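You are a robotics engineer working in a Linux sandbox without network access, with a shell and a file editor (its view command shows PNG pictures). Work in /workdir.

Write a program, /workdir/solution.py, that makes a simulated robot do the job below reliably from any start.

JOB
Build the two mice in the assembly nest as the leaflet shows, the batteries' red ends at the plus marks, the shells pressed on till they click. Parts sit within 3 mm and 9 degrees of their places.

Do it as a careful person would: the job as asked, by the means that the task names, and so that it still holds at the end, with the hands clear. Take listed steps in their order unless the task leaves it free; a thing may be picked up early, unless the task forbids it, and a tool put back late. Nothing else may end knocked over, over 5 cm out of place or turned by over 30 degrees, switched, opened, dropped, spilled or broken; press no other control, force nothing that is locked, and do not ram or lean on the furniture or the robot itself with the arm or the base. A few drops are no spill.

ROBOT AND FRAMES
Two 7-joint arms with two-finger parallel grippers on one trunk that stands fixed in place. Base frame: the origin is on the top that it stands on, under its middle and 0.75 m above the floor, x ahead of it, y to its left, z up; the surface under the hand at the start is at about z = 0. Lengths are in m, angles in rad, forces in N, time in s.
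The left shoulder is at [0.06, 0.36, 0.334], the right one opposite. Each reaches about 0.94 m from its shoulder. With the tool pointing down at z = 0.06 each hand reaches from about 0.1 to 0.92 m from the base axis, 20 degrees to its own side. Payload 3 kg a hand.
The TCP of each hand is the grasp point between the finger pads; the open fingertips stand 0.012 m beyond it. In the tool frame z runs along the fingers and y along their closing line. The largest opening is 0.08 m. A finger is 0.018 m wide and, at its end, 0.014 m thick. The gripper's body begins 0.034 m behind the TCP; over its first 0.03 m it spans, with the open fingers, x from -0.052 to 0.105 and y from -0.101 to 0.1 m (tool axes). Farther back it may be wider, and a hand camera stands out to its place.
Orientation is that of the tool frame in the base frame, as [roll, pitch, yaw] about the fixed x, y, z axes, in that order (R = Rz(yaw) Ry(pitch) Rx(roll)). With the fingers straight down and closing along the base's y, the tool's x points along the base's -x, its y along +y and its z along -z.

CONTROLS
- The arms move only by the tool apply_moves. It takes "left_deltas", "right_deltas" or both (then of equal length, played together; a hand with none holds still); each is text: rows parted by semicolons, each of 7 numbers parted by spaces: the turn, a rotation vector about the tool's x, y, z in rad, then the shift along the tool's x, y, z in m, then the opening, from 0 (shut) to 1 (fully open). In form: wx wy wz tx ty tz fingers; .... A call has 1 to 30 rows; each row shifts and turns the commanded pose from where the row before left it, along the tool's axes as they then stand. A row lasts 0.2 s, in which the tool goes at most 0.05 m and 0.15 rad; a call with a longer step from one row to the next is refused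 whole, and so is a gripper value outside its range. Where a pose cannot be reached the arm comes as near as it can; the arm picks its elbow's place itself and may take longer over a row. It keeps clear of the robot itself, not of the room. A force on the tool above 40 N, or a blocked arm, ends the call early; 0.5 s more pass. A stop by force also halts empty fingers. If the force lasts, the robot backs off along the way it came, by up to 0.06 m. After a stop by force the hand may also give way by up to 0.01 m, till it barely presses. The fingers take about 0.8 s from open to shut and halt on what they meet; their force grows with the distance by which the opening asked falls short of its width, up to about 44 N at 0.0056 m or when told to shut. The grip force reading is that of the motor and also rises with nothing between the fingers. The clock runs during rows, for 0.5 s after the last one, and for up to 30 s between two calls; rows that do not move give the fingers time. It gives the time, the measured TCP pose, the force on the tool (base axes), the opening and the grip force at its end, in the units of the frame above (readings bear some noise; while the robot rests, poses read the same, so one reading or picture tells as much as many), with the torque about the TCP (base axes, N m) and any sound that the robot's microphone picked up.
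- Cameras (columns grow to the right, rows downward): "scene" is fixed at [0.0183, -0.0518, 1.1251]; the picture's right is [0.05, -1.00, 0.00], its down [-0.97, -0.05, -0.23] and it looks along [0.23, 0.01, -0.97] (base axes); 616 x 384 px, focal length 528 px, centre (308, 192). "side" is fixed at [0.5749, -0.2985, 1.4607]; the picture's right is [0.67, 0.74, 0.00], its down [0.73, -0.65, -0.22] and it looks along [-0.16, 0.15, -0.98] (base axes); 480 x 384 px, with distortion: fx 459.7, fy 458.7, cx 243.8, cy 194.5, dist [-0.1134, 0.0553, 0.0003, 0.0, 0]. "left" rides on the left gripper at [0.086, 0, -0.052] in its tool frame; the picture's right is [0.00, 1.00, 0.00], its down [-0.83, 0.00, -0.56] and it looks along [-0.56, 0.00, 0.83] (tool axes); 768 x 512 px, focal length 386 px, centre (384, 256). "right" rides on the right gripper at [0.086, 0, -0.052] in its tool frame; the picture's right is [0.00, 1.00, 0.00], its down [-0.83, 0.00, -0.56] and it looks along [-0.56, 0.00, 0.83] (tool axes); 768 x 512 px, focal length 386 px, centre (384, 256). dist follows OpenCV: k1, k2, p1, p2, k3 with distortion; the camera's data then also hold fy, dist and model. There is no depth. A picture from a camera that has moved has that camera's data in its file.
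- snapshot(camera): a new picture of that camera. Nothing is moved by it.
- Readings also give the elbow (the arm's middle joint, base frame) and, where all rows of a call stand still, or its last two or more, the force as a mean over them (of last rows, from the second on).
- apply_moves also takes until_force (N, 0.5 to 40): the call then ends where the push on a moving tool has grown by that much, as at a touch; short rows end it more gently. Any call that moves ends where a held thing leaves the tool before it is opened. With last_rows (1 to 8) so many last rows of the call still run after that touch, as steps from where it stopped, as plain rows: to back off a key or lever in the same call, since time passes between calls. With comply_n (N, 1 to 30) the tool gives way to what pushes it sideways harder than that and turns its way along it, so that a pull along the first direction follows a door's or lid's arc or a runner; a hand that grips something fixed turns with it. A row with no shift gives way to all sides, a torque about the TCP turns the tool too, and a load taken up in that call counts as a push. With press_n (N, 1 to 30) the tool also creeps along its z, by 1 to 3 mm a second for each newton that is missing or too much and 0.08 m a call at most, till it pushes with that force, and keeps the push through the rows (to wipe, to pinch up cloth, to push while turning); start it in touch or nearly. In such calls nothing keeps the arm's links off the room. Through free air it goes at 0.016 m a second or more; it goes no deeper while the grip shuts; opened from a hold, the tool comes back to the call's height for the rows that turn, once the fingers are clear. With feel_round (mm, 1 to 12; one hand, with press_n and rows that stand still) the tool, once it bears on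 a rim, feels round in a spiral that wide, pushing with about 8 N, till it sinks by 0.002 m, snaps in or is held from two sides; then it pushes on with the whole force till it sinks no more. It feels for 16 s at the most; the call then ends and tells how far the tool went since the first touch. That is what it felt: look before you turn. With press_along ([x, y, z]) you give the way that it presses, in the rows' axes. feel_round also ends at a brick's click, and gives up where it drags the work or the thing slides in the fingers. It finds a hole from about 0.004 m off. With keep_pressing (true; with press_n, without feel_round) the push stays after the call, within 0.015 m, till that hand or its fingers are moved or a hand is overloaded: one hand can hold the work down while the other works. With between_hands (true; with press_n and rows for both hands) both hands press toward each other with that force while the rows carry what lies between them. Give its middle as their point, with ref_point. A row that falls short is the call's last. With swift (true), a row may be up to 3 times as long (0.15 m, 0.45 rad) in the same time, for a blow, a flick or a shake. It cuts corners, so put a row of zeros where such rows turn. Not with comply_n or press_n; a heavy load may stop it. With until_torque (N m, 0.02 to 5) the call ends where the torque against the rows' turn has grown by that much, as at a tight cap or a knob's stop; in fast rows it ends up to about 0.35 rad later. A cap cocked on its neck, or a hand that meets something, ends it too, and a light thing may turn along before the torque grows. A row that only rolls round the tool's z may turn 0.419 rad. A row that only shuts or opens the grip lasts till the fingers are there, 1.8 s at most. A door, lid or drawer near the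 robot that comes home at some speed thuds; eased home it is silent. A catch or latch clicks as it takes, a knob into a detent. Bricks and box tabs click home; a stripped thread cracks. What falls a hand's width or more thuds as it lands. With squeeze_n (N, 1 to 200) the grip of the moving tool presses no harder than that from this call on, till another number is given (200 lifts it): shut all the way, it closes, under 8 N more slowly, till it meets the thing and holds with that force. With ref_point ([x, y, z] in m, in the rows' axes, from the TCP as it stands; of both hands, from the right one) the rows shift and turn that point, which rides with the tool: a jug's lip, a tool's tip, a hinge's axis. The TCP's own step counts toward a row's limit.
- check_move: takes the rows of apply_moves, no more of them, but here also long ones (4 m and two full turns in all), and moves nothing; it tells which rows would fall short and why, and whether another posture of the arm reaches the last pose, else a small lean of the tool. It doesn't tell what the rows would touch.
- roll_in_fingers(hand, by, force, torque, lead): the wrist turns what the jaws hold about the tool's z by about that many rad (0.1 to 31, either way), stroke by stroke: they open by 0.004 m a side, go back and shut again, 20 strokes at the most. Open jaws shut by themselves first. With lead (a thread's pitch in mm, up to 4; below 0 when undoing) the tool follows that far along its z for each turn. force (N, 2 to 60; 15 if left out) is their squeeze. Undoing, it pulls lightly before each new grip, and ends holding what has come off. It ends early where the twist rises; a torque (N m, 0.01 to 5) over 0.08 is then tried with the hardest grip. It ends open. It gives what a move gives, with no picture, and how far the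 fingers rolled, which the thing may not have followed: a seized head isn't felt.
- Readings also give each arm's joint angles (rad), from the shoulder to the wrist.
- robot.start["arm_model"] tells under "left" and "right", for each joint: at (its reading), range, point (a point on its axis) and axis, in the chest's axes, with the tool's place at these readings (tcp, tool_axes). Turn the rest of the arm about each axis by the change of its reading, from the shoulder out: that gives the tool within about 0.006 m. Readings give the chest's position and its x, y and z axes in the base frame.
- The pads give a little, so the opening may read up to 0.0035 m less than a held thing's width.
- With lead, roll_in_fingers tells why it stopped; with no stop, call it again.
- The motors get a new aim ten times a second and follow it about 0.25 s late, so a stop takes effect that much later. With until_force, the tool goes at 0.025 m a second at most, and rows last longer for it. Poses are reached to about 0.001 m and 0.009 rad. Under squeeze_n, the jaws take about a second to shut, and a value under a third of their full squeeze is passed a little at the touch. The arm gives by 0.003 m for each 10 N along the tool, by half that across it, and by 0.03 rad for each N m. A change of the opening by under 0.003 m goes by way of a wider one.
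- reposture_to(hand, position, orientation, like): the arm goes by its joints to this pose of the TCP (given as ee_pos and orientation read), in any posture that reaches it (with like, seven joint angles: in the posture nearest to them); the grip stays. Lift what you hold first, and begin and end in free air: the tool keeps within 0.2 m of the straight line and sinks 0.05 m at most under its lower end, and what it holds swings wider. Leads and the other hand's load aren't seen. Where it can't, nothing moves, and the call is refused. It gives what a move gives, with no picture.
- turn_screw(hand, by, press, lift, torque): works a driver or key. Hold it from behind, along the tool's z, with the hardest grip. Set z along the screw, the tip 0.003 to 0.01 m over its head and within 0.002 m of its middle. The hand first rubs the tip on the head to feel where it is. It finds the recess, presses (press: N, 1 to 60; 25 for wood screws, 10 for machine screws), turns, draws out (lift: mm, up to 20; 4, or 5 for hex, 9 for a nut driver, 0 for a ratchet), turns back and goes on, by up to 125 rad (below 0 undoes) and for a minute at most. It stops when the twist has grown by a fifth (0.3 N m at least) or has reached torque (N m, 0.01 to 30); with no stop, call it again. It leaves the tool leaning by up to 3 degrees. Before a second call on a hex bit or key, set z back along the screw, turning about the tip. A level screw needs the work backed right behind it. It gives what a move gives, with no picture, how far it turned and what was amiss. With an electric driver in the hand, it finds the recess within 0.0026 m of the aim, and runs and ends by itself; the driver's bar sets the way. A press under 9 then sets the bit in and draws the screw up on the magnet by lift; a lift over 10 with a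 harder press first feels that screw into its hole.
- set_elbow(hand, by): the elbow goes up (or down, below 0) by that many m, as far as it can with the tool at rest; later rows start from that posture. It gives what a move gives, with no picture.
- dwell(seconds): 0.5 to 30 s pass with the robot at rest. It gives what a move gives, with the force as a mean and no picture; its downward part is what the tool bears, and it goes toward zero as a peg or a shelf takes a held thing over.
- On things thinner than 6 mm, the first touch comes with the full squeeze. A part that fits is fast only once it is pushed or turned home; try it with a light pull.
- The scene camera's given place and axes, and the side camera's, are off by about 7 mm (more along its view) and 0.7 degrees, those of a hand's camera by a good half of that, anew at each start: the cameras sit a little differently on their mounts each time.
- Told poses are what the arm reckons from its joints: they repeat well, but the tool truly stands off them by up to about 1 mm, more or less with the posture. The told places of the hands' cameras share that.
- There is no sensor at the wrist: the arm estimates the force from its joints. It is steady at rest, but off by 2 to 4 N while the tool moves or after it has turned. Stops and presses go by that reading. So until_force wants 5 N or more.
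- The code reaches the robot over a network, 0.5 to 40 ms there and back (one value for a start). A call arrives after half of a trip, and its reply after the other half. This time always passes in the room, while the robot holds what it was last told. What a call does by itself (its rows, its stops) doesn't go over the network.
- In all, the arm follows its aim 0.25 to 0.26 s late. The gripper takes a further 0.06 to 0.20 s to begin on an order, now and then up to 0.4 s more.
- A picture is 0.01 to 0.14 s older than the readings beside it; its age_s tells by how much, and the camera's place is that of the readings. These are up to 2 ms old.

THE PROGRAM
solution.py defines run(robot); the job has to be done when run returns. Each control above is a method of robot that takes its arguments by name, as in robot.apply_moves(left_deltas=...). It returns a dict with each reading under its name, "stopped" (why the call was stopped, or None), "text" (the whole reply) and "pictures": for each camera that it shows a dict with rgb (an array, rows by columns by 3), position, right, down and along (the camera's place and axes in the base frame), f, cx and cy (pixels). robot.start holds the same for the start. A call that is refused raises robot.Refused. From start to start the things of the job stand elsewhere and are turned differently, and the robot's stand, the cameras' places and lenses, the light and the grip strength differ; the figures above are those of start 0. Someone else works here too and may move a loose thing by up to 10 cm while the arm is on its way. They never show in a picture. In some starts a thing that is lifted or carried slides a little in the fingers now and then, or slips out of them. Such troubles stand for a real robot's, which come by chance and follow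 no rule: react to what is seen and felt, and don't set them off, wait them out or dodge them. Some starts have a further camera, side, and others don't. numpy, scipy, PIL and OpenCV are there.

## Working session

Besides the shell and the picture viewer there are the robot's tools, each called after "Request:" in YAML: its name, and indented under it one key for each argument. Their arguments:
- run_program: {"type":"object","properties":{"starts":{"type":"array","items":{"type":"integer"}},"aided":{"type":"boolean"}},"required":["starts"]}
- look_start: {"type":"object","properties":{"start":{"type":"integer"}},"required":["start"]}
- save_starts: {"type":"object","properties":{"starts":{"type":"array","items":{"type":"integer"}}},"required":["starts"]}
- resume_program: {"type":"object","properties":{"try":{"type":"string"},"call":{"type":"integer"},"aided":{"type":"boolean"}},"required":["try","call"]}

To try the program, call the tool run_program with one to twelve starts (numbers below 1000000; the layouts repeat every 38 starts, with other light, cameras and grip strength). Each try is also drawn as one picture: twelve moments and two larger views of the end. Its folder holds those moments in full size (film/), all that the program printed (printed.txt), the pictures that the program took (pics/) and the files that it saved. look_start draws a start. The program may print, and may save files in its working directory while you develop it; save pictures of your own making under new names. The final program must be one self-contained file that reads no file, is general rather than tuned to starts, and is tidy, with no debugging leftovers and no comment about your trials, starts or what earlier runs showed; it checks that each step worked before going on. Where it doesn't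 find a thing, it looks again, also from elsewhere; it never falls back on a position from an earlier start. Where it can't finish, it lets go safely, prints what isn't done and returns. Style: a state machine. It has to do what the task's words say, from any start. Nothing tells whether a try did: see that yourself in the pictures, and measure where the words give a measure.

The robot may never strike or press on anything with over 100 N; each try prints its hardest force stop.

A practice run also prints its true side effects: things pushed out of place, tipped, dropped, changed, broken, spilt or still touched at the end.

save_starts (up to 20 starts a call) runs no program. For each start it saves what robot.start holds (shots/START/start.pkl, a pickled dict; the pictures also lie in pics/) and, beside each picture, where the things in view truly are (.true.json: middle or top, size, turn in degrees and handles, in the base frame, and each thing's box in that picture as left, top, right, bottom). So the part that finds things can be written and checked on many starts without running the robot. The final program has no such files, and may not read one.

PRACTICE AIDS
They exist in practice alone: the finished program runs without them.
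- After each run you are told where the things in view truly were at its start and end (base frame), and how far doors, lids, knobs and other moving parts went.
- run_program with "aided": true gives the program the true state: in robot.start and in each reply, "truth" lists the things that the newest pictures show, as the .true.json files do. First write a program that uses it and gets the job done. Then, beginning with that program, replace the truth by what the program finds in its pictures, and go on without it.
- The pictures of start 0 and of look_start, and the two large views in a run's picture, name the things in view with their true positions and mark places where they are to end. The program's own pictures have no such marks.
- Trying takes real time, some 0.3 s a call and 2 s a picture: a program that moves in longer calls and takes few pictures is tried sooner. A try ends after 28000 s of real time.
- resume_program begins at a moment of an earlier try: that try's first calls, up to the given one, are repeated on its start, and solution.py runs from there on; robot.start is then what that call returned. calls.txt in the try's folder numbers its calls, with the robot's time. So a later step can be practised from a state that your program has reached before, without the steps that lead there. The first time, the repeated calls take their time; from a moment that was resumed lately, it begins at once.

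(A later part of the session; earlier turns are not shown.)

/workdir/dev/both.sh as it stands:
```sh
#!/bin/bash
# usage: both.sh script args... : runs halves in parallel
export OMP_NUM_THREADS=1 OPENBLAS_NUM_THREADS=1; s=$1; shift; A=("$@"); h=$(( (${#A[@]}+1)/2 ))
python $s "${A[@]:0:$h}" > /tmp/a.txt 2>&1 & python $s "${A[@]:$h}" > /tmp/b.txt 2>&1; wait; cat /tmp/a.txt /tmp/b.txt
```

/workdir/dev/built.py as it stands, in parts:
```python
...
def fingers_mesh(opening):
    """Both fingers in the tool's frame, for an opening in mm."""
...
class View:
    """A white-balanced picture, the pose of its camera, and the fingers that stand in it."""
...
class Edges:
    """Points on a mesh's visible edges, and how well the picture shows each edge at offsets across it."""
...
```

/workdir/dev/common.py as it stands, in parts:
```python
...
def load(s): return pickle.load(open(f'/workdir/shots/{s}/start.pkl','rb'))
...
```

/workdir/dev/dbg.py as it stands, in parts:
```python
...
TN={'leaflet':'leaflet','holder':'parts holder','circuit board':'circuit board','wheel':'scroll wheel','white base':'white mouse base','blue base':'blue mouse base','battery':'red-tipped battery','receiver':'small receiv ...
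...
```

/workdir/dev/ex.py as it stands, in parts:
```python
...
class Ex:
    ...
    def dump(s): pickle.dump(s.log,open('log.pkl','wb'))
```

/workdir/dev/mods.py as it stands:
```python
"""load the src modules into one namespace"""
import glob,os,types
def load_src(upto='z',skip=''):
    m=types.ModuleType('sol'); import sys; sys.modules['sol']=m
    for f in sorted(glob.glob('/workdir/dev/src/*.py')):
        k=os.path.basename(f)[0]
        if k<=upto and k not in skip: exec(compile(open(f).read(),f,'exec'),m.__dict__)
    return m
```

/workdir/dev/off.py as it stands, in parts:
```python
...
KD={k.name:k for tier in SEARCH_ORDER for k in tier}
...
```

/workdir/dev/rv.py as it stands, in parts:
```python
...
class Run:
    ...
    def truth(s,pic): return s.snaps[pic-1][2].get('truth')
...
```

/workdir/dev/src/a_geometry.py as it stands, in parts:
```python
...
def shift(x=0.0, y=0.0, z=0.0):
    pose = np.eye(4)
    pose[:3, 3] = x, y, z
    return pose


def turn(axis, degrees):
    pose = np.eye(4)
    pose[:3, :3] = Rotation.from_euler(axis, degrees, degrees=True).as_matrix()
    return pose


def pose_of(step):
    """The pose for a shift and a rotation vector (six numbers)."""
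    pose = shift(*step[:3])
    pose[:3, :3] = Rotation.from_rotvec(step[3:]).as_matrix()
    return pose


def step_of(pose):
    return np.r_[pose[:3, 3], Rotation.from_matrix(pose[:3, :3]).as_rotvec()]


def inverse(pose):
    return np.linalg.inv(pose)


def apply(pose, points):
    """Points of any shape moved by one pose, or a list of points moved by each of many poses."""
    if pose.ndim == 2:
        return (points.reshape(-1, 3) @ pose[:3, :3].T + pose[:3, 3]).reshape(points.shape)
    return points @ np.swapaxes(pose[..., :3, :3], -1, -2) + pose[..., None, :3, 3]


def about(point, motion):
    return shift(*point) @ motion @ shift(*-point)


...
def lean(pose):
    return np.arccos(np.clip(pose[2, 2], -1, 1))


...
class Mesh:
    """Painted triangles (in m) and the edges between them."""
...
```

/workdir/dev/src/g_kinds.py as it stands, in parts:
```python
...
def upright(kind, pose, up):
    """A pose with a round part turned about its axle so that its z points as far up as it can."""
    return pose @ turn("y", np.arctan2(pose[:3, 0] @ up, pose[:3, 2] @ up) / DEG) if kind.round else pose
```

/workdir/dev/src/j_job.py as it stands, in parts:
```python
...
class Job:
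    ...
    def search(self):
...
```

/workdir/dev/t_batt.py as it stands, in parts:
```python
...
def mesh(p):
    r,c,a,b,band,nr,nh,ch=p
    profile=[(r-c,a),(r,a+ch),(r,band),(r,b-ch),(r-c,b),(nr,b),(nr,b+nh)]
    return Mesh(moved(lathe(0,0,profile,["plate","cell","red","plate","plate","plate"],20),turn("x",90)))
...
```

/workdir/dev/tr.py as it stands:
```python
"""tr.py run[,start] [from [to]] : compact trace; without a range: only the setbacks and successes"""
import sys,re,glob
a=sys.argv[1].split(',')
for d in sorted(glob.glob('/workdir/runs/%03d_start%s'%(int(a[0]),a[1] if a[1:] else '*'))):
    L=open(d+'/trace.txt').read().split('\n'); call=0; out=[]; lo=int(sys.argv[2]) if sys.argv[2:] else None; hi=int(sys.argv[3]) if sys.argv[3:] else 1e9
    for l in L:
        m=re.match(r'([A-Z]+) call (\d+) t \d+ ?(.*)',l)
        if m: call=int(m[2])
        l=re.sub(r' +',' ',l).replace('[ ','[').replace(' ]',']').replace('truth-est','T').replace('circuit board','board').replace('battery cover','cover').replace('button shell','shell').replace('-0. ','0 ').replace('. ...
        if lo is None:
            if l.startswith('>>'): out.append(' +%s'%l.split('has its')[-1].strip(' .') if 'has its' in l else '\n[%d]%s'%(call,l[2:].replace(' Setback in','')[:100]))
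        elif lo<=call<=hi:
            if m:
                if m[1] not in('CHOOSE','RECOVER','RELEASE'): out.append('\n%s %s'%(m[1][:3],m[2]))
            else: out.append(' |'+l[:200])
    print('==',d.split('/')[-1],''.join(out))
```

```bash
cd /workdir/dev; cat rv.py dbg.py | head -90; python tr.py 26,32 490 545 | cut -c1-260; python tr.py 26,34 355 410 | cut -c1-260
```

```text
"""offline access to a recorded run: R=Run(dir|'19' |'19,0'); R.view(pic), R.fits, R.truth(pic); CLI: rv.py run pic[:kind] ... -> v/rv.png"""
from off import *
import glob
def rundir(r):
    if os.path.isdir(str(r)): return r
    a=str(r).split(','); return sorted(glob.glob('/workdir/runs/%03d_start%s'%(int(a[0]),a[1] if a[1:] else '*')))[0]
class Run:
    def __init__(s,r):
        s.dir=rundir(r); s.start,s.calls=pickle.load(open(s.dir+'/rec.pkl','rb')); s.fits=pickle.load(open(s.dir+'/fits.pkl','rb'))
        s.snaps=[(k,c[1]['camera'],c[2]) for k,c in enumerate(s.calls) if c[0]=='snapshot']; s.tint={}
        for k,cam,r in s.snaps:
            if cam not in s.tint: s.tint[cam]=unit(np.median(s.raw(r,cam)[200:].reshape(-1,3),axis=0))*3**.5
    def raw(s,r,cam): return cv2.imdecode(r['pictures'][cam]['rgb'],1).astype(np.float32)
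    def truth(s,pic): return s.snaps[pic-1][2].get('truth')
    def view(s,pic):
        k,cam,r=s.snaps[pic-1]; p=r['pictures'][cam]; rgb=s.raw(r,cam); rgb/=(s.tint[cam]*np.median(rgb[200::4,::4])).astype(np.float32)
        f=next((f for f in s.fits if f[0]==pic),None)
        if f is None: return View(rgb,(p['f'],p['cx'],p['cy']),camera_pose(p),[])
        v=View(rgb,(p['f'],p['cx'],p['cy']),f[5],[(fingers_mesh(round(f[7]/MM,1)),f[6])]); v.tool=f[6]; return v
    def at(s,pic): return [(f[1],f[2],f[3] or KD[f[2]].mesh,f[4],[(KD[n].mesh,p) for n,p in f[8]]) for f in s.fits if f[0]==pic]
if __name__=='__main__':
    R=Run(sys.argv[1]); ims=[]
    for a in sys.argv[2:]:
        pic,*key=a.split(':'); pic=int(pic); v=R.view(pic)
        if key==['raw']: ims.append(label(cv2.resize((255*np.clip(v.rgb[::-1,::-1]/2.3,0,1)**.7).astype(np.uint8),(630,420),interpolation=cv2.INTER_AREA),a)); continue
        for tag,name,m,p,o in R.at(pic):
            if not key or key[0] in name: ims.append(label(draw(v,[(m,p,o)]),'%d %s %s'%(pic,tag,name)))
    save('rv',tile(ims,min(len(ims),3 if len(ims)!=4 else 2)))
import numpy as np,cv2
def bind(m):
    global S; S=m
TN={'leaflet':'leaflet','holder':'parts holder','circuit board':'circuit board','wheel':'scroll wheel','white base':'white mouse base','blue base':'blue mouse base','battery':'red-tipped battery','receiver':'small receiver'}
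TN.update({f'{c} {k}':f'{c} {k}' for c in('white','blue') for k in('button shell','battery cover')})
def d6(a,b):
    s=S.step_of(S.inverse(a)@b); return np.r_[s[:3]*1e3,np.degrees(s[3:])]
def draw(view,items,size=420,half=None,gamma=.7):
    es=[S.Edges(view,m,p,o+view.fingers,2) for m,p,o in items]; px=np.vstack([e.pixels for e in es]+[view.project(S.apply(items[0][1],items[0][0].points))])
    lo,hi=px.min(0),px.max(0); c=(lo+hi)/2; half=half or (hi-lo).max()/2+14; s=size/2/half
    M=np.array([[-s,0,(c[0]+half)*s],[0,-s,(c[1]+half)*s]])
    im=cv2.warpAffine(view.rgb,M,(size,size),flags=cv2.INTER_CUBIC); im=(255*np.clip(im/2.3,0,1)**gamma).astype(np.uint8)
    for e,(m,p,o) in zip(es,items):
        if len(e.points):
            w=S.nearest_edges(e.offsets,e.strength,np.zeros(len(e.points)),2.)[1]
            for q,k in zip(e.pixels@M[:,:2].T+M[:,2],w): cv2.circle(im,tuple((q*16).astype(int)),10,(0,255,0) if k>.3 else (255,0,0),-1,cv2.LINE_AA,4)
    return im
== 026_start32 
INS 493 | grip [0.2 -0.1 0.3] [0 -0.7 -0.1] moved 0.7 score 0.57 w 55.9 pic 88 T [-0.7 0 0.5] tilt 0/0 | put blue cost 0.4 [376.4 -115.1 39.7] [1 0.5 0 2.1 0 0.5 -2.1]
ALI 494 | grip [-0.2 -0.2 0.1] [-0.4 -0.1 0.4] moved 0.6 score 0.18 w 55.4 pic 89 T [-5.6 -0.9 -5.1] tilt 2/0 | refit blue base [-1.1 -0.1 0.2 0 0.1 0.4] 0.41 pic 89 T [-0.4 0.2 -9.4] tilt 0/0
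LOW 501 | lowered [2.3 0.2 -7.1 0 0.3 0.2] F [1.3 -0.2 0.3] [] |>> Setback in LOWER: the blue shell stopped 7.1 mm short
INS 504 | grip [-0.9 0.1 -0.9] [-0.9 -8.1 0.2] moved 5.8 score 0.25 w 55.4 pic 90 T [-3.9 -0.3 -6] tilt 3/8 | put None cost 0.1 [180.3 -94.9 14.5] [1.4 0.3 -0.1 2.4 0 0.6 -0.2]
ALI 505 | grip [-1.6 0.1 1.4] [-0.2 -3.1 -0.6] moved 3.8 score 0.34 w 54.8 pic 91 T [-0.1 -5 -9.3] tilt 11/3 |>> Setback in ALIGN: the blue shell has shifted in the fingers
INS 511 | grip [-0.2 -0.1 0.1] [0.2 0.3 0.2] moved 0.5 score 0.34 w 54.8 pic 92 T [0 -5.1 -9.2] tilt 11/3 | put None cost 0.1 [180.2 -93.2 14.6] [1.4 0.3 -0.1 2.4 0 0.7 -0.2]
ALI 512 | grip [-0.1 0 0.2] [0 0.2 0] moved 0.3 score 0.34 w 54.8 pic 93 T [-0.1 -4.9 -9.1] tilt 14/0
LOW 515 | lowered [2.2 0 -11 -0.1 -0.2 -0.1] F [-2.1 -1.4 2.7] [] |>> Setback in LOWER: the blue shell stopped 8.4 mm short
INS 519 | grip [-0.2 -0.2 3.9] [-0.5 -15.1 -0.1] moved 11.0 score 0.38 w 55.1 pic 94 T [0.1 -3.2 -7.1] tilt 0/15 | put None cost 0.1 [180.4 -93.4 15.2] [1.5 0.4 -0.2 2.2 0 1 -0.2]
ALI 520 | grip [-0.1 0 -0] [-0.1 -0.3 0.1] moved 0.2 score 0.44 w 55.1 pic 95 T [-0.1 -1.3 -8.3] tilt 15/0
LOW 525 | lowered [7.3 -0.6 -11.6 -0.2 0 -0.1] F [0.6 0 2.3] [] |>> Setback in LOWER: the blue shell stopped 10.8 mm short
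INS 528 | grip [0.3 0 0.1] [0.1 -0.2 -0.4] moved 0.6 score 0.36 w 55.1 pic 96 T [0.3 -0.8 -8] tilt 13/0 | put None cost 0.2 [180.4 -93.6 15.4] [1.5 0.4 -0.2 2.1 0 1 -0.2]
ALI 529 | grip [-0.1 0 0] [0 0 0] moved 0.1 score 0.43 w 55.1 pic 97 T [0.1 -0.9 -8.4] tilt 13/0
LOW 532 | lowered [5.2 -0.7 -11.5 0 -0.2 0.1] F [1.4 0.3 1.2] [] |>> Setback in LOWER: the blue shell stopped 9.5 mm short
INS 535 | grip [-1 0 3.6] [-0.6 -3.5 -0.4] moved 5.3 score 0.40 w 55.1 pic 98 T [-0.7 -1.4 -5.5] tilt 8/4 | put None cost 0.3 [194.3 -79.6 16] [0.1 0.6 1 2.4 0 0.6 1]
ALI 536 | grip [-2.6 0.1 2.8] [0.7 2 0.4] moved 5.1 score 0.57 w 55.1 pic 99 T [-0.6 -0.1 -1.9] tilt 12/2 |>> Setback in ALIGN: the blue shell has shifted in the fingers
INS 543 | grip [-0.3 0 0.3] [0.1 0 0.1] moved 0.4 score 0.52 w 55.1 pic 100 T [0 -0.1 -1] tilt 12/2 | put None cost 0.1 [189.8 -89.1 19.7] [0.7 0.5 0.5 2.2 0 1 0.4]
ALI 544 | call 545 reposture_to stopped (left hand): the held thing left the tool; the commanded pose is now the measured one thud |>> Setback in ALIGN: the left arm was stopped: stopped (left hand): the held thing left the tool; the commanded pose is now the 
== 026_start34 
INS 366 | grip [-0.3 0 -0.4] [0 -9.6 0.4] moved 1.8 score 0.69 w 14.9 pic 60 T [-0.8 -0.2 0.4] tilt 90/78 | put white cost 0.4 [340.5 -105.6 52.6] [0.2 0.7 0.7 2 0 1 -2.2]
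ALI 367 | REFUSED reposture_to left [280 -32 166] it found no way there; nothing moved |>> Setback in ALIGN: the left arm was stopped: it fell short
INS 370 | grip [0 0 0.1] [0.1 -1.1 -0] moved 0.3 score 0.71 w 14.9 pic 61 T [-0.3 -0.9 0.9] tilt 82/69 | put white cost 1.4 [340.3 -105.5 52.8] [0.2 0.6 0.7 2 0 0.9 -2.2]
ALI 371 | grip [0.1 0 0] [0.1 0.1 0] moved 0.1 score 0.76 w 14.9 pic 62 T [-0.3 -0.7 0.1] tilt 13/0 | refit white base [0 0.1 -0.3 -0.2 -0.2 0.5] 0.43 pic 62 T [-0.9 -1.1 -10.2] tilt 0/0
LOW 377 | lowered [-3 0.3 -5.8 0 0 0.1] F [-0.2 0 1.2] [] |>> Setback in LOWER: the receiver stopped 6.6 mm short
INS 381 | grip [0.1 0 -0] [0 0 0.1] moved 0.1 score 0.73 w 14.9 pic 63 T [-0.3 0 -0] tilt 13/0 | put white cost 1.4 [340 -105.5 52.4] [0.2 0.6 0.7 2 0 0.9 -2.2]
ALI 382 | grip [0 0 -0] [0.1 0 0] moved 0.0 score 0.76 w 14.9 pic 64 T [0.1 -0.9 0.4] tilt 13/0 | refit white base [-0.4 0 -0.3 -0.2 0 0.1] 0.40 pic 64 T [-0.5 -1.1 -9.9] tilt 0/0
LOW 385 | lowered [-3 -0.1 -6.2 0.1 0 -0.2] F [-0.4 -0.4 1.2] [] |>> Setback in LOWER: the receiver stopped 6.9 mm short
INS 389 | grip [0 0 -0] [0.1 0 0] moved 0.1 score 0.75 w 14.9 pic 65 T [-0.3 -0.4 -0.4] tilt 13/0 | put white cost 1.4 [339.6 -105.4 52.1] [0.2 0.6 0.7 2 0 0.9 -2.2]
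ALI 390 | grip [0 0 -0] [0.1 0 0.1] moved 0.0 score 0.77 w 14.9 pic 66 T [0.1 -0.4 -0.2] tilt 13/0 | refit white base [0.2 -0.2 0 0.1 -0.1 0.2] 0.42 pic 66 T [-0.7 -0.9 -10] tilt 0/0
LOW 393 | lowered [-1.9 0.2 -7.2 0.2 0 0.1] F [0.7 0.7 0.9] [] |>> Setback in LOWER: the receiver stopped 7.2 mm short
INS 397 | grip [0 0 -0] [0 0 0.1] moved 0.1 score 0.74 w 14.9 pic 67 T [-0.1 -0.1 0.1] tilt 13/0 | put white cost 1.4 [339.7 -105.8 52.1] [0.2 0.6 0.7 2 0 0.9 -2.2]
ALI 398 | grip [0 0 -0] [0.1 -0.1 0] moved 0.0 score 0.77 w 14.9 pic 68 T [-0.3 -0.2 -0.4] tilt 13/0 | refit white base [-0.1 0 0 0 0 0.1] 0.39 pic 68 T [-0.7 -0.9 -10] tilt 0/0
LOW 401 | lowered [-1 0.8 0.4 0.3 -0.3 0] F [-0.4 -1.7 0.6] []
CHE 406 | refit white base [0 -0.2 0 0.1 0.1 0.5] 0.48 pic 69 T [-0.7 -0.6 -10] tilt 0/0 | refit receiver [0.1 -0.1 0 -0.1 -0.5 -0] 0.71 pic 69 T [0.3 -0.2 -0.2] tilt 0/1 |>> The white mouse has its receiver.
EXA 409 | found holder 1.22; white shell 1.56 pic 70
```

```bash
cd /workdir/dev; export OMP_NUM_THREADS=1; cat > t_held0.py <<'EOF'
"""gathers held cases -> /workdir/cases/held_RUN.pkl"""
from rv import *
import re
for d in sorted(sum((glob.glob('/workdir/runs/%03d_*'%int(r)) for r in sys.argv[1:]),[])):
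    R=Run(d); L=[l for l in open(d+'/trace.txt') if l.startswith('   grip')]; H=[f for f in R.fits if f[1].endswith('held')]; assert len(L)==len(H); out=[]; prev=None
    for l,f in zip(L,H):
        a,b=(np.array(x.split(),float) for x in re.findall(r'\[([^\]]*)\]',l)[:2]); K=KD[f[2]]; g=upright(K,inverse(f[6])@f[4],-UP); c=apply(g,K.mesh.centre)
        g0=shift(*-a*1e-3)@about(c,pose_of(np.r_[0,0,0,-b*DEG]))@g
        T=[u for u in R.truth(f[0]) or [] if u['name']==TN[f[2]] and 'centre' in u]; ce=apply(f[4],K.mesh.centre)
        if not T: continue
        u=min(T,key=lambda u:np.linalg.norm(u['centre']-ce))
        if np.linalg.norm(u['centre']-ce)>.03: continue
        k,cam,r=R.snaps[f[0]-1]; p=r['pictures'][cam]; host=[(x[3].drawing if x[3] else x[2],x[4]) for x in R.fits if x[0]==f[0] and x[1].endswith('refit')]
        score=float(re.search(r'score ([\d.]+)',l)[1])
        out.append(dict(run=d[-11:],pic=f[0],tag=f[1].split()[0],kind=f[2],png=p['rgb'],tint=R.tint[cam],lens=(p['f'],p['cx'],p['cy']),cam=f[5],tool=f[6],w=f[7],g0=g0,pose=f[4],truth=u,host=host,score=score))
    pickle.dump(out,open('/workdir/cases/held_%s.pkl'%os.path.basename(d),'wb')); print(d,len(out))
EOF
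python t_held0.py 21 25 26; python - <<'EOF'
from off import *
import glob
C=sum((pickle.load(open(f,'rb')) for f in sorted(glob.glob('/workdir/cases/held_*'))),[])
from collections import defaultdict
D=defaultdict(list)
for c in C:
    K=KD[c['kind']]; e=(c['truth']['centre']-apply(c['pose'],K.mesh.centre))*1e3; e0=(c['truth']['centre']-apply(c['tool']@c['g0'],K.mesh.centre))*1e3
    D[c['kind']].append((np.linalg.norm(e),np.linalg.norm(e0),abs(c['truth']['tilt']-lean(c['pose'])/DEG),c['score']))
for k,v in D.items():
    v=np.array(v); print(k,len(v),'err',np.percentile(v[:,0],[50,90,100]).round(1),'prior',np.percentile(v[:,1],[50,90,100]).round(1),'tilt',np.percentile(v[:,2],[50,90,100]).round(1),'score',np.percentile(v[:,3],[0,10,50,90]).round(2))
print(C[0]['truth'])
EOF
```

```text
/workdir/runs/021_start0 47
/workdir/runs/021_start1 10
/workdir/runs/021_start2 17
/workdir/runs/021_start3 41
/workdir/runs/025_start1 41
/workdir/runs/025_start2 34
/workdir/runs/025_start3 37
/workdir/runs/025_start9 30
/workdir/runs/026_start10 38
/workdir/runs/026_start17 28
/workdir/runs/026_start20 16
/workdir/runs/026_start21 32
/workdir/runs/026_start28 7
/workdir/runs/026_start32 57
/workdir/runs/026_start33 29
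/workdir/runs/026_start34 39
circuit board 83 err [0.9 1.5 2.4] prior [0.9 1.8 3.5] tilt [0.3 0.7 1.1] score [0.47 0.52 0.62 0.7 ]
white base 56 err [0.6 1.  4.7] prior [0.6 1.1 5.2] tilt [0.2 0.5 1.2] score [0.29 0.49 0.59 0.64]
blue base 48 err [0.7 1.1 1.7] prior [0.8 1.5 4.6] tilt [0.2 0.6 1.3] score [0.29 0.34 0.4  0.46]
wheel 56 err [0.8 2.6 3.8] prior [0.8 1.7 3.6] tilt [ 8.7  9.  35.7] score [0.22 0.36 0.59 0.72]
battery 68 err [0.9 1.5 4.7] prior [0.9 1.7 5.8] tilt [  0.6  31.2 119.8] score [0.38 0.47 0.6  0.75]
receiver 71 err [0.7 1.5 2.1] prior [0.7 1.5 6.3] tilt [ 0.8 12.8 73.1] score [0.   0.48 0.78 0.9 ]
white button shell 35 err [1.1 1.6 1.6] prior [1.2 1.6 4.8] tilt [0.8 0.9 1.1] score [0.35 0.35 0.48 0.75]
blue button shell 33 err [ 1.   8.4 10.5] prior [ 1.1 10.3 12.6] tilt [ 0.6 12.7 15.2] score [0.18 0.27 0.43 0.58]
white battery cover 19 err [0.7 1.7 1.7] prior [0.7 3.7 7.1] tilt [0.5 0.8 1.7] score [0.35 0.51 0.72 0.9 ]
blue battery cover 34 err [0.9 2.8 9.7] prior [ 1.   3.3 10.5] tilt [ 0.4  0.9 22. ] score [0.1  0.19 0.4  0.61]
{'name': 'circuit board', 'centre': [0.352, -0.063, 0.081], 'size': [0.036, 0.041, 0.017], 'yaw': 95.0, 'tilt': 0, 'foot_top_z': [0.073, 0.09]}
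```

```bash
cd /workdir/dev; export OMP_NUM_THREADS=1; cat > t_held.py <<'EOF'
from off import *
import glob
C=sum((pickle.load(open(f,'rb')) for f in sorted(glob.glob('/workdir/cases/held_*'))),[])
def viewof(c):
    rgb=cv2.imdecode(c['png'],1).astype(np.float32); rgb/=(c['tint']*np.median(rgb[200::4,::4])).astype(np.float32)
    return View(rgb,c['lens'],c['cam'],[(fingers_mesh(round(c['w']/MM,1)),c['tool'])])
def othersof(c): return [(KD[m].mesh if isinstance(m,str) else Mesh(m),p) for m,p in c['host']]
def err(c,pose):
    K=KD[c['kind']]; e=(c['truth']['centre']-apply(pose,K.mesh.centre))*1e3@c['tool'][:3,:3]
    t=min(abs(c['truth']['tilt']-lean(pose@tw)/DEG) for tw in K.twins)
    return e,0 if K.round else t
def big(e): return np.linalg.norm(e[0])>2.2 or e[1]>4
if __name__=='__main__':
  for i,c in enumerate(C):
    e,e0=err(c,c['pose']),err(c,c['tool']@c['g0'])
    if big(e) or big(e0): print(i,c['run'],c['pic'],c['tag'][:3],c['kind'][:14],'prior',e0[0].round(),round(e0[1]),'est',e[0].round(),round(e[1]),c['score'])
EOF
python t_held.py | sed 's/  */ /g; s/\. / /g; s/\.\]/]/g; s/_start/,/'
```

```text
3 /021,0 15 ali white base prior [-5 -0 0] 4 est [-4 -1 2] 1 0.29
4 /021,0 16 ins white base prior [-4 -0 3] 1 est [ 0 0 -0] 1 0.57
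9 /021,0 26 ali blue base prior [ 5 -0 0] 2 est [ 0 -0 -0] 0 0.34
17 /021,0 43 ali wheel prior [ 0 -0 0] 0 est [-0 -0 -3] 0 0.38
41 /021,0 103 ins blue battery c prior [3 1 0] 0 est [0 0 0] 0 0.62
43 /021,0 108 ins blue battery c prior [ 2 1 -0] 0 est [-0 0 -0] 0 0.49
47 /021,1 10 ins circuit board prior [ 2 0 -1] 1 est [ 2 0 -1] 1 0.62
83 /021,3 30 ali circuit board prior [ 3 -0 1] 4 est [ 2 -0 -1] 0 0.49
102 /021,3 72 ins white button s prior [ 1 0 -5] 6 est [-1 0 -1] 1 0.35
115 /025,1 10 ins circuit board prior [ 2 -0 -1] 0 est [ 1 -0 -1] 0 0.63
118 /025,1 15 ali blue base prior [ 4 -0 0] 3 est [-0 -0 -1] 0 0.39
148 /025,1 88 ins white battery prior [2 1 7] 15 est [-0 1 -0] 1 0.88
152 /025,1 97 ins blue battery c prior [ 2 1 -1] 0 est [-1 0 -2] 0 0.66
159 /025,2 16 ali white base prior [-3 -1 -0] 2 est [ 0 -0 -1] 0 0.58
169 /025,2 38 ali wheel prior [ 1 -0 0] 0 est [ 1 -0 -2] 0 0.35
184 /025,2 79 ins blue battery c prior [-4 0 8] 22 est [-3 0 8] 22 0.1
185 /025,2 80 ali blue battery c prior [-3 -1 10] 20 est [-2 -0 9] 16 0.16
203 /025,3 40 ali wheel prior [-0 -0 -0] 0 est [-1 -0 -2] 0 0.47
214 /025,3 68 ali receiver prior [-0 -0 -1] 1 est [-1 -0 -1] 7 0.63
218 /025,3 79 ali blue button sh prior [-6 0 5] 2 est [-1 0 -1] 0 0.53
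224 /025,3 91 ali white battery prior [-1 -0 7] 3 est [ 0 -0 -1] 2 0.35
251 /025,9 87 ins receiver prior [0 1 6] 81 est [0 1 2] 73 0.56
252 /025,9 88 ali receiver prior [0 0 2] 73 est [0 0 2] 73 0.52
255 /025,9 105 ins receiver prior [-0 -0 -1] 8 est [-0 -0 -1] 7 0.62
256 /025,9 106 ali receiver prior [-0 0 -1] 7 est [-0 0 -1] 7 0.0
295 026,17 10 ins battery prior [ 2 0 -2] 0 est [ 0 0 -0] 0 0.67
319 026,17 71 ins white button s prior [-1 -1 -0] 7 est [-1 0 0] 1 0.74
350 026,21 35 ali wheel prior [ 1 0 -1] 0 est [ 0 0 -4] 0 0.39
351 026,21 36 ins wheel prior [ 0 0 -3] 0 est [ 1 0 -0] 0 0.59
352 026,21 37 ali wheel prior [ 0 0 -0] 0 est [-0 1 -4] 0 0.39
353 026,21 38 ins wheel prior [-0 1 -4] 0 est [-0 1 -3] 0 0.37
354 026,21 39 ali wheel prior [-0 0 -3] 0 est [-0 1 -3] 0 0.35
359 026,21 63 ins battery prior [-3 -1 5] 0 est [-2 0 4] 0 0.56
360 026,21 64 ali battery prior [-2 0 5] 0 est [-1 -1 1] 0 0.83
368 026,21 80 ali receiver prior [ 1 1 -0] 1 est [1 1 2] 10 0.98
369 026,21 81 ins receiver prior [0 0 1] 9 est [0 0 1] 9 0.98
370 026,21 82 ali receiver prior [1 1 2] 12 est [1 1 2] 12 0.97
381 026,32 15 ali white base prior [ 3 -0 1] 1 est [ 0 -0 0] 0 0.5
387 026,32 30 ali circuit board prior [-0 0 4] 4 est [-0 0 -1] 0 0.55
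410 026,32 84 ins blue button sh prior [ 0 -1 -0] 7 est [-0 0 -1] 1 0.53
413 026,32 89 ali blue button sh prior [-6 1 5] 2 est [-6 1 5] 2 0.18
414 026,32 90 ins blue button sh prior [-5 0 5] 3 est [-4 0 6] 5 0.25
415 026,32 91 ali blue button sh prior [-8 0 10] 11 est [-6 0 8] 8 0.34
416 026,32 92 ins blue button sh prior [-7 0 8] 8 est [-6 0 8] 8 0.34
417 026,32 93 ali blue button sh prior [-7 0 8] 14 est [-7 0 8] 14 0.34
418 026,32 94 ins blue button sh prior [-5 0 10] 0 est [-5 0 6] 15 0.38
419 026,32 95 ali blue button sh prior [-5 0 7] 15 est [-5 0 7] 15 0.44
420 026,32 96 ins blue button sh prior [-4 1 7] 13 est [-4 1 7] 13 0.36
421 026,32 97 ali blue button sh prior [-5 0 7] 13 est [-5 0 7] 13 0.43
422 026,32 98 ins blue button sh prior [-5 -0 8] 8 est [-4 -0 4] 4 0.4
423 026,32 99 ali blue button sh prior [-3 0 5] 12 est [-0 -0 2] 10 0.57
424 026,32 100 ins blue button sh prior [-1 -0 1] 10 est [-1 -0 1] 10 0.52
428 026,32 111 ali white battery prior [ 1 -0 3] 2 est [ 1 -1 -1] 1 0.79
431 026,32 125 ins blue battery c prior [-1 3 -1] 1 est [ 0 3 -1] 0 0.16
432 026,32 126 ali blue battery c prior [-0 4 -1] 0 est [ 0 3 -1] 0 0.15
438 026,33 15 ali blue base prior [-3 1 1] 2 est [ 0 1 -0] 0 0.39
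443 026,33 25 ali blue base prior [-3 -0 -0] 2 est [ 0 -0 -1] 0 0.38
484 026,34 60 ins receiver prior [-1 0 -1] 3 est [-0 0 -1] 12 0.69
485 026,34 61 ins receiver prior [ 0 1 -1] 12 est [ 0 1 -1] 13 0.71
486 026,34 62 ali receiver prior [-0 1 0] 13 est [-0 1 0] 13 0.76
487 026,34 63 ins receiver prior [-0 -0 0] 13 est [-0 -0 0] 13 0.73
488 026,34 64 ali receiver prior [-0 1 -0] 13 est [-0 1 -0] 13 0.76
489 026,34 65 ins receiver prior [-0 0 1] 13 est [-0 0 1] 13 0.75
490 026,34 66 ali receiver prior [0 0 0] 13 est [0 0 0] 13 0.77
491 026,34 67 ins receiver prior [-0 0 -0] 13 est [-0 0 -0] 13 0.74
492 026,34 68 ali receiver prior [-0 0 1] 13 est [-0 0 1] 13 0.77
```

```bash
cd /workdir/dev; export OMP_NUM_THREADS=1; cat > t_held1.py <<'EOF'
from t_held import *
SEEDS=[(x,z,p) for x in (0,-5,5) for z in (0,5,9) for p in (0,-12,12)]+[(0,z,p) for z in (2,7) for p in (-24,24)]
def work(i):
    c=C[i]; K=KD[c['kind']]; v=viewof(c); o=othersof(c); home=c['tool']@c['g0']; axes=c['tool'][:3,:3]; t0=time.time()
    res=[fit(K.mesh,home,[v],o,(1,.4,.5,1,1.5,1.2),(4,2,2),axes)]
    for x,z,p in SEEDS:
        seed=c['tool']@shift(x*MM,0,z*MM)@about(.6*TIP*UP,turn('y',p))@c['g0']
        res.append(fit(K.mesh,seed,[v],o,(2,.5,2,2,6,3),(12,4,2),axes))
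    pickle.dump((res,time.time()-t0),open(f'/workdir/cases/seeds_{i}.pkl','wb'))
if __name__=='__main__':
    for i in map(int,sys.argv[1:]): work(i)
EOF
python - <<'EOF' > /tmp/ids
from t_held import *
I=[i for i,c in enumerate(C) if big(err(c,c['pose'])) or big(err(c,c['tool']@c['g0']))]
r=np.random.default_rng(0); rest=[i for i in range(len(C)) if i not in I]
J=[i for i in rest if r.random()<(.7 if C[i]['kind'] in('receiver','wheel') else .3)]
print(*r.permutation(I+J))
EOF
wc -w /tmp/ids; time ./both.sh t_held1.py $(cat /tmp/ids)
```

```text
220 /tmp/ids
real	4m17.494s
user	8m4.504s
sys	0m10.230s
```

```bash
cd /workdir/dev; export OMP_NUM_THREADS=1; cat > t_held2.py <<'EOF'
from t_held import *
D={int(f.split('_')[-1][:-4]):pickle.load(open(f,'rb'))[0] for f in glob.glob('/workdir/cases/seeds_*')}
def delta(c,pose):
    K=KD[c['kind']]; g=upright(K,inverse(c['tool'])@pose,-UP); g0=c['g0']
    return (apply(g,K.mesh.centre)-apply(g0,K.mesh.centre))*1e3, step_of(g@inverse(g0))[3:]/DEG
if __name__=='__main__':
  for i in sorted(D):
    c=C[i]; R=D[i]; E=[err(c,p) for p,s in R]; good=[not big(e) for e in E]
    sg=max([(s,k) for k,((p,s),g) in enumerate(zip(R,good)) if g],default=None); sb=max([(s,k) for k,((p,s),g) in enumerate(zip(R,good)) if not g],default=None)
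    def show(t):
        if not t: return '-'
        d,r=delta(c,R[t[1]][0]); return '%.2f k%d d%s r%s'%(t[0],t[1],d.round().astype(int),r.round().astype(int))
    if not good[0] or (sb and sb[0]>R[0][1]): print(i,c['kind'][:13],'tight','ok' if good[0] else 'BAD','%.2f'%R[0][1],'| good',show(sg),'| bad',show(sb))
EOF
python t_held2.py | sed 's/  */ /g; s/\[ /[/g'
```

```text
3 white base tight BAD 0.17 | good 0.51 k10 d[-5 0 1] r[-3 -1 0] | bad 0.22 k1 d[1 0 -2] r[-4 -1 0]
4 white base tight BAD 0.28 | good 0.51 k1 d[-4 0 3] r[-1 -2 -1] | bad 0.28 k0 d[-1 0 0] r[0 -1 0]
9 blue base tight BAD 0.10 | good 0.30 k2 d[5 0 1] r[2 0 0] | bad 0.17 k1 d[2 0 1] r[2 1 1]
17 wheel tight ok 0.26 | good 0.26 k3 d[1 0 -1] r[0 0 0] | bad 0.40 k6 d[2 0 5] r[0 0 0]
27 receiver tight ok 0.47 | good 0.47 k1 d[0 0 0] r[0 -2 0] | bad 0.64 k28 d[-3 0 0] r[0 -20 0]
41 blue battery tight BAD 0.37 | good 0.79 k24 d[3 0 0] r[0 -1 1] | bad 0.42 k5 d[1 -1 3] r[2 -5 1]
43 blue battery tight BAD 0.27 | good 0.58 k2 d[3 0 0] r[0 -1 1] | bad 0.32 k10 d[0 0 -1] r[-1 3 1]
66 wheel tight ok 0.22 | good 0.42 k2 d[0 0 2] r[0 0 1] | bad 0.41 k29 d[2 0 0] r[0 0 0]
68 wheel tight ok 0.59 | good 0.59 k0 d[0 0 0] r[0 0 0] | bad 0.62 k10 d[-4 0 2] r[0 0 0]
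71 battery tight ok 0.70 | good 0.71 k1 d[1 0 0] r[0 1 0] | bad 0.71 k19 d[2 0 -1] r[0 1 0]
83 circuit board tight ok 0.41 | good 0.51 k19 d[1 0 2] r[0 4 0] | bad 0.50 k15 d[1 0 2] r[0 4 0]
87 wheel tight ok 0.62 | good 0.66 k2 d[-1 0 0] r[0 0 1] | bad 0.66 k15 d[-4 0 3] r[-1 0 1]
89 wheel tight ok 0.49 | good 0.49 k0 d[0 0 0] r[0 0 0] | bad 0.61 k11 d[-7 0 -1] r[0 0 0]
96 receiver tight ok 0.90 | good 0.91 k1 d[-1 0 1] r[0 -1 0] | bad 0.90 k10 d[-3 0 2] r[0 -3 0]
102 white button tight BAD 0.31 | good 0.50 k1 d[2 0 -4] r[1 -6 0] | bad 0.39 k2 d[3 0 -6] r[1 -15 0]
118 blue base tight BAD 0.10 | good 0.33 k4 d[5 0 1] r[2 1 0] | bad 0.19 k27 d[6 0 10] r[2 15 0]
130 wheel tight ok 0.71 | good 0.75 k1 d[0 0 0] r[0 0 1] | bad 0.74 k13 d[-5 0 4] r[-1 0 0]
131 wheel tight ok 0.43 | good 0.49 k2 d[-1 0 1] r[0 0 0] | bad 0.62 k11 d[-7 0 -1] r[0 0 -2]
132 wheel tight ok 0.62 | good 0.64 k2 d[-1 0 1] r[0 0 -1] | bad 0.65 k5 d[-3 0 3] r[0 0 0]
139 receiver tight ok 0.47 | good 0.48 k1 d[0 0 0] r[0 -1 -1] | bad 0.65 k28 d[-3 0 0] r[0 -20 0]
140 receiver tight ok 0.91 | good 0.93 k1 d[0 0 0] r[0 -1 1] | bad 0.92 k19 d[2 0 -1] r[0 -1 1]
148 white battery tight BAD 0.20 | good 0.90 k19 d[3 0 7] r[0 -17 0] | bad 0.53 k13 d[0 0 5] r[0 -9 1]
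152 blue battery tight ok 0.26 | good 0.66 k27 d[3 1 0] r[1 -1 1] | bad 0.42 k11 d[2 0 1] r[-1 -4 -1]
159 white base tight BAD 0.16 | good 0.49 k1 d[-3 0 1] r[-2 -1 0] | bad 0.21 k11 d[-5 -1 1] r[2 -9 -1]
167 wheel tight ok 0.21 | good 0.25 k1 d[0 0 0] r[-1 0 1] | bad 0.42 k11 d[-7 0 -2] r[0 0 0]
168 wheel tight ok 0.73 | good 0.75 k2 d[-1 0 1] r[0 -15 0] | bad 0.74 k15 d[-4 0 3] r[0 -15 0]
169 wheel tight ok 0.22 | good 0.38 k20 d[3 0 0] r[1 0 -1] | bad 0.54 k11 d[-8 0 -2] r[1 0 -1]
175 receiver tight ok 0.45 | good 0.46 k1 d[0 0 0] r[0 -2 0] | bad 0.61 k28 d[-2 0 0] r[0 -24 -1]
176 receiver tight ok 0.86 | good 0.87 k1 d[0 0 0] r[0 -1 0] | bad 0.87 k2 d[0 0 -1] r[0 -12 -1]
177 receiver tight ok 0.82 | good 0.82 k0 d[0 0 0] r[0 0 0] | bad 0.95 k20 d[1 0 -3] r[0 -17 0]
184 blue battery tight BAD 0.12 | good 0.39 k15 d[-5 0 8] r[0 22 0] | bad 0.23 k12 d[-4 0 5] r[0 15 0]
185 blue battery tight BAD 0.09 | good 0.14 k29 d[-3 0 11] r[0 20 -1] | bad 0.16 k6 d[-4 0 7] r[0 13 0]
199 circuit board tight ok 0.53 | good 0.54 k10 d[-1 0 1] r[0 0 0] | bad 0.54 k13 d[-1 0 1] r[0 0 0]
200 wheel tight ok 0.58 | good 0.61 k2 d[-1 0 1] r[0 0 0] | bad 0.65 k15 d[-4 0 3] r[0 0 0]
203 wheel tight ok 0.27 | good 0.33 k3 d[1 0 0] r[0 0 0] | bad 0.53 k7 d[-1 0 8] r[0 0 0]
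210 receiver tight ok 0.51 | good 0.51 k1 d[0 0 0] r[0 -1 0] | bad 0.70 k28 d[-3 0 0] r[0 -20 0]
211 receiver tight ok 0.85 | good 0.88 k1 d[-1 0 1] r[0 0 0] | bad 0.85 k13 d[-5 0 4] r[0 -4 0]
214 receiver tight ok 0.55 | good 0.57 k1 d[-1 0 1] r[0 -1 0] | bad 0.64 k19 d[2 0 -1] r[0 5 1]
218 blue button s tight BAD 0.29 | good 0.54 k1 d[-6 0 6] r[0 2 0] | bad 0.41 k2 d[-5 0 6] r[0 -6 0]
224 white battery tight BAD 0.11 | good 0.52 k22 d[-2 0 8] r[0 -4 1] | bad 0.42 k26 d[7 0 6] r[0 -14 1]
242 wheel tight ok 0.44 | good 0.47 k3 d[1 0 0] r[0 0 0] | bad 0.52 k15 d[-4 0 5] r[0 0 0]
248 receiver tight ok 0.63 | good 0.64 k2 d[-1 0 1] r[-1 -1 -1] | bad 0.70 k28 d[-3 0 0] r[-1 -21 -1]
251 receiver tight BAD 0.32 | good - | bad 0.58 k4 d[0 0 5] r[-1 7 0]
252 receiver tight BAD 0.53 | good - | bad 0.54 k12 d[-3 0 0] r[0 12 0]
255 receiver tight BAD 0.62 | good 0.63 k1 d[1 0 -1] r[0 -5 0] | bad 0.86 k2 d[0 0 0] r[0 -17 0]
256 receiver tight BAD 0.00 | good - | bad 0.00 k31 d[4 0 6] r[0 24 0]
270 wheel tight ok 0.43 | good 0.46 k3 d[1 0 0] r[0 0 0] | bad 0.43 k10 d[-6 0 -1] r[0 0 -1]
271 wheel tight ok 0.66 | good 0.70 k2 d[-1 0 1] r[0 0 0] | bad 0.69 k12 d[-2 0 1] r[0 0 0]
286 receiver tight ok 0.52 | good 0.52 k1 d[0 0 0] r[0 -1 0] | bad 0.62 k28 d[-3 0 0] r[0 -24 0]
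295 battery tight BAD 0.47 | good 0.37 k3 d[0 0 -2] r[0 5 0] | bad 0.59 k2 d[-1 0 -1] r[0 -2 0]
309 wheel tight ok 0.28 | good 0.32 k1 d[0 0 0] r[0 0 1] | bad 0.49 k14 d[-6 0 5] r[0 0 1]
315 receiver tight ok 0.87 | good 0.87 k1 d[-1 0 1] r[-1 -1 0] | bad 0.88 k10 d[-2 0 2] r[0 -1 1]
316 receiver tight ok 0.68 | good 0.68 k1 d[0 0 0] r[0 -1 1] | bad 0.70 k28 d[-2 0 0] r[0 -20 0]
318 receiver tight ok 0.53 | good 0.53 k1 d[0 0 0] r[0 -1 0] | bad 0.68 k28 d[-3 0 0] r[0 -21 0]
319 white button tight BAD 0.64 | good 0.74 k1 d[-1 -1 0] r[-4 0 -5] | bad 0.72 k13 d[-4 -2 2] r[-3 0 -3]
336 wheel tight ok 0.64 | good 0.64 k3 d[1 0 -1] r[0 0 0] | bad 0.66 k15 d[-3 0 3] r[0 0 0]
350 wheel tight ok 0.33 | good 0.36 k1 d[0 0 0] r[0 0 0] | bad 0.42 k25 d[7 0 11] r[0 0 -1]
351 wheel tight BAD 0.30 | good - | bad 0.50 k12 d[-3 0 -2] r[0 0 0]
352 wheel tight ok 0.30 | good 0.30 k1 d[0 0 0] r[0 0 0] | bad 0.40 k26 d[2 0 7] r[0 0 0]
353 wheel tight BAD 0.29 | good - | bad 0.36 k11 d[-8 0 -1] r[0 0 1]
354 wheel tight BAD 0.27 | good - | bad 0.39 k6 d[2 0 5] r[0 0 0]
359 battery tight BAD 0.34 | good 0.86 k23 d[-3 -1 5] r[-1 -15 -8] | bad 0.85 k8 d[-4 -1 7] r[-1 -13 -7]
360 battery tight BAD 0.56 | good 0.86 k5 d[-3 1 6] r[0 -5 4] | bad 0.85 k13 d[-3 1 6] r[0 -4 4]
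367 receiver tight ok 0.80 | good 0.81 k1 d[1 0 0] r[-1 0 0] | bad 0.95 k28 d[-1 0 -1] r[-1 -17 0]
368 receiver tight ok 0.80 | good 0.83 k1 d[0 0 0] r[0 4 -1] | bad 0.98 k2 d[-1 0 -2] r[0 -12 -1]
369 receiver tight BAD 0.98 | good 0.86 k3 d[1 0 1] r[0 12 0] | bad 0.98 k1 d[0 0 0] r[0 0 0]
370 receiver tight BAD 0.97 | good 0.79 k3 d[1 0 2] r[0 13 0] | bad 0.98 k1 d[0 0 0] r[0 0 0]
381 white base tight BAD 0.17 | good 0.50 k4 d[2 0 1] r[1 0 0] | bad 0.35 k14 d[0 0 2] r[1 0 -1]
387 circuit board tight BAD 0.19 | good 0.56 k17 d[0 0 4] r[0 3 0] | bad 0.47 k6 d[0 0 6] r[0 8 0]
390 wheel tight ok 0.70 | good 0.73 k1 d[0 0 0] r[-1 0 0] | bad 0.72 k14 d[-6 0 6] r[1 0 0]
391 wheel tight ok 0.40 | good 0.40 k0 d[0 0 0] r[0 0 0] | bad 0.52 k10 d[-5 0 0] r[0 0 1]
393 wheel tight ok 0.29 | good 0.32 k1 d[0 0 0] r[0 0 0] | bad 0.49 k11 d[-8 0 -2] r[0 0 0]
398 battery tight ok 0.53 | good 0.54 k1 d[1 0 0] r[0 0 0] | bad 0.54 k19 d[2 0 -1] r[0 1 0]
410 blue button s tight BAD 0.26 | good 0.54 k1 d[0 -1 1] r[-4 -1 -5] | bad 0.50 k16 d[0 -1 2] r[-3 -5 -5]
413 blue button s tight BAD 0.19 | good 0.34 k16 d[-6 0 5] r[-1 2 1] | bad 0.28 k1 d[-3 1 2] r[-2 4 -1]
414 blue button s tight BAD 0.14 | good 0.26 k13 d[-5 0 5] r[0 2 0] | bad 0.18 k18 d[-7 0 4] r[-1 10 1]
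415 blue button s tight BAD 0.28 | good 0.49 k9 d[-8 0 10] r[1 11 0] | bad 0.40 k11 d[-5 0 3] r[0 -6 0]
416 blue button s tight BAD 0.34 | good 0.46 k9 d[-6 0 8] r[1 14 0] | bad 0.35 k1 d[-2 0 2] r[0 3 0]
417 blue button s tight BAD 0.35 | good 0.50 k18 d[-6 0 8] r[1 14 0] | bad 0.39 k11 d[-4 0 2] r[0 -3 1]
418 blue button s tight BAD 0.23 | good 0.44 k7 d[-5 0 11] r[0 0 0] | bad 0.39 k11 d[-1 0 4] r[0 -12 0]
419 blue button s tight BAD 0.45 | good 0.56 k13 d[-5 0 7] r[1 15 0] | bad 0.46 k10 d[-4 0 4] r[0 4 0]
420 blue button s tight BAD 0.35 | good 0.50 k9 d[-4 0 8] r[1 12 -1] | bad 0.40 k13 d[-5 0 7] r[1 4 0]
421 blue button s tight BAD 0.43 | good 0.56 k18 d[-5 0 8] r[1 12 0] | bad 0.49 k11 d[-6 0 7] r[0 4 0]
422 blue button s tight BAD 0.31 | good 0.48 k6 d[-4 0 8] r[0 10 0] | bad 0.43 k13 d[-4 0 7] r[0 0 0]
423 blue button s tight BAD 0.50 | good 0.59 k18 d[-4 0 5] r[1 11 0] | bad 0.59 k1 d[-3 0 3] r[1 2 1]
424 blue button s tight BAD 0.52 | good 0.54 k6 d[-1 0 2] r[0 11 0] | bad 0.52 k0 d[0 0 0] r[0 0 0]
428 white battery tight BAD 0.13 | good 0.76 k24 d[1 1 3] r[0 3 2] | bad 0.45 k20 d[3 1 5] r[-1 -8 0]
431 blue battery tight BAD 0.16 | good - | bad 0.19 k3 d[2 0 -8] r[-3 16 2]
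432 blue battery tight BAD 0.15 | good - | bad 0.24 k3 d[1 1 -8] r[-3 19 1]
436 battery tight ok 0.73 | good 0.76 k3 d[0 0 0] r[0 0 0] | bad 0.75 k28 d[-1 0 0] r[0 0 0]
438 blue base tight BAD 0.18 | good 0.34 k1 d[-3 0 1] r[-2 -1 0] | bad 0.18 k0 d[-1 0 0] r[-1 0 0]
443 blue base tight BAD 0.13 | good 0.35 k11 d[-4 0 1] r[-2 0 0] | bad 0.17 k6 d[-4 0 5] r[-1 7 0]
475 wheel tight ok 0.63 | good 0.63 k1 d[0 0 0] r[0 0 0] | bad 0.69 k11 d[-6 0 1] r[1 0 -1]
476 wheel tight ok 0.59 | good 0.60 k1 d[0 0 0] r[0 0 1] | bad 0.68 k14 d[-6 0 5] r[0 0 -1]
477 wheel tight ok 0.53 | good 0.55 k20 d[1 0 0] r[0 0 0] | bad 0.53 k10 d[-2 0 2] r[0 0 0]
478 battery tight ok 0.58 | good 0.60 k1 d[1 0 -1] r[0 0 -1] | bad 0.59 k19 d[2 0 -2] r[0 1 -1]
480 battery tight ok 0.58 | good 0.59 k3 d[1 0 -1] r[0 0 0] | bad 0.58 k19 d[2 0 -1] r[0 1 0]
483 receiver tight ok 0.48 | good 0.49 k1 d[0 0 0] r[0 -1 0] | bad 0.63 k28 d[-2 0 0] r[-1 -24 0]
484 receiver tight ok 0.53 | good 0.53 k12 d[-1 0 0] r[0 5 0] | bad 0.68 k2 d[-1 0 0] r[0 -10 0]
485 receiver tight BAD 0.71 | good 0.44 k12 d[-1 0 1] r[0 12 0] | bad 0.74 k1 d[0 0 0] r[0 -3 0]
486 receiver tight BAD 0.73 | good - | bad 0.75 k2 d[-1 0 0] r[0 -1 0]
487 receiver tight BAD 0.73 | good 0.49 k2 d[-2 0 0] r[0 -13 0] | bad 0.73 k1 d[0 0 0] r[0 0 0]
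488 receiver tight BAD 0.72 | good - | bad 0.76 k1 d[0 0 0] r[0 0 0]
489 receiver tight BAD 0.75 | good 0.51 k29 d[1 0 0] r[0 17 0] | bad 0.75 k1 d[0 0 0] r[0 0 0]
490 receiver tight BAD 0.77 | good 0.64 k3 d[2 0 -1] r[0 9 0] | bad 0.77 k1 d[0 0 0] r[0 0 0]
491 receiver tight BAD 0.74 | good - | bad 0.74 k1 d[0 0 0] r[0 0 0]
492 receiver tight BAD 0.77 | good 0.46 k12 d[-1 0 1] r[0 14 0] | bad 0.77 k20 d[1 0 -1] r[0 -1 0]
```

```bash
cd /workdir/dev; export OMP_NUM_THREADS=1; cat > t_held3.py <<'EOF'
from t_held2 import *
out={}
for i in sorted(D):
    c=C[i]; K=KD[c['kind']]; v=viewof(c); o=othersof(c); rows=[]
    for p,s in D[i]:
        T=Edges(v,K.mesh,p,o+v.fingers,2).worth.sum(); d,r=delta(c,p); e=err(c,p)
        rows.append((s,T,np.linalg.norm(d),np.linalg.norm(r[[0,2]] if K is WHEEL else r[1:] if K.round else r),np.linalg.norm(e[0]),e[1]))
    out[i]=np.array(rows)
pickle.dump(out,open('/workdir/cases/heldrows.pkl','wb'))
EOF
python t_held3.py; cat > t_held4.py <<'EOF'
from t_held import *
R=pickle.load(open('/workdir/cases/heldrows.pkl','rb'))
skip={251,252,255,256,431,432,351,353,354,369,370,*range(485,493)}
def ev(b,m,a,c,show=False,seeds=slice(None)):
    bad=[]
    for i,r in R.items():
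        if i in skip: continue
        s,T,d,rot,e,t=r.T; val=(s-b)*T/T[0]-a*d-c*rot-m; val[0]=s[0]-b
        mask=np.zeros(len(val),bool); mask[0]=True; mask[1:][seeds]=True; val[~mask]=-9
        k=val.argmax()
        if e[k]>2.4 or t[k]>4: bad.append((i,C[i]['kind'][:9],k,round(e[k],1),round(t[k])))
    return bad
if __name__=='__main__':
  res=[]
  for b in (0,.1,.2,.3,.4):
    for m in (0,.03,.06):
        for a in (0,.005,.01,.02):
            for c in (0,.003,.006,.012):
                res.append((len(ev(b,m,a,c)),b,m,a,c))
  res.sort(); print(res[:12]); print(ev(*res[0][1:]))
EOF
python t_held4.py | sed 's/np.int64//g; s/np.float64//g'
```

```text
[(20, 0.4, 0.06, 0.02, 0.012), (22, 0.4, 0.06, 0.02, 0.006), (25, 0.3, 0.06, 0.02, 0.012), (25, 0.4, 0.03, 0.02, 0.012), (25, 0.4, 0.06, 0.02, 0.003), (26, 0.4, 0.06, 0, 0.006), (26, 0.4, 0.06, 0.005, 0.006), (27, 0.4, 0, 0.02, 0.012), (27, 0.4, 0.03, 0.02, 0.006), (27, 0.4, 0.06, 0.01, 0.012), (28, 0.4, 0.06, 0.005, 0.003), (28, 0.4, 0.06, 0.005, 0.012)]
[(102, 'white but', (0), (4.5), 5), (167, 'wheel', (28), (4.1), 0), (169, 'wheel', (11), (8.7), 0), (184, 'blue batt', (0), (8.7), 22), (185, 'blue batt', (0), (10.5), 20), (203, 'wheel', (31), (5.8), 0), (309, 'wheel', (29), (3.8), 0), (319, 'white but', (0), (0.8), 7), (413, 'blue butt', (0), (7.7), 2), (414, 'blue butt', (0), (6.7), 2), (415, 'blue butt', (0), (11.8), 10), (416, 'blue butt', (0), (10.5), 8), (417, 'blue butt', (0), (10.3), 14), (418, 'blue butt', (0), (10.7), 0), (419, 'blue butt', (0), (8.4), 15), (420, 'blue butt', (0), (8.0), 13), (421, 'blue butt', (0), (8.4), 13), (422, 'blue butt', (0), (9.4), 8), (423, 'blue butt', (0), (5.3), 12), (424, 'blue butt', (0), (1.1), 10)]
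```

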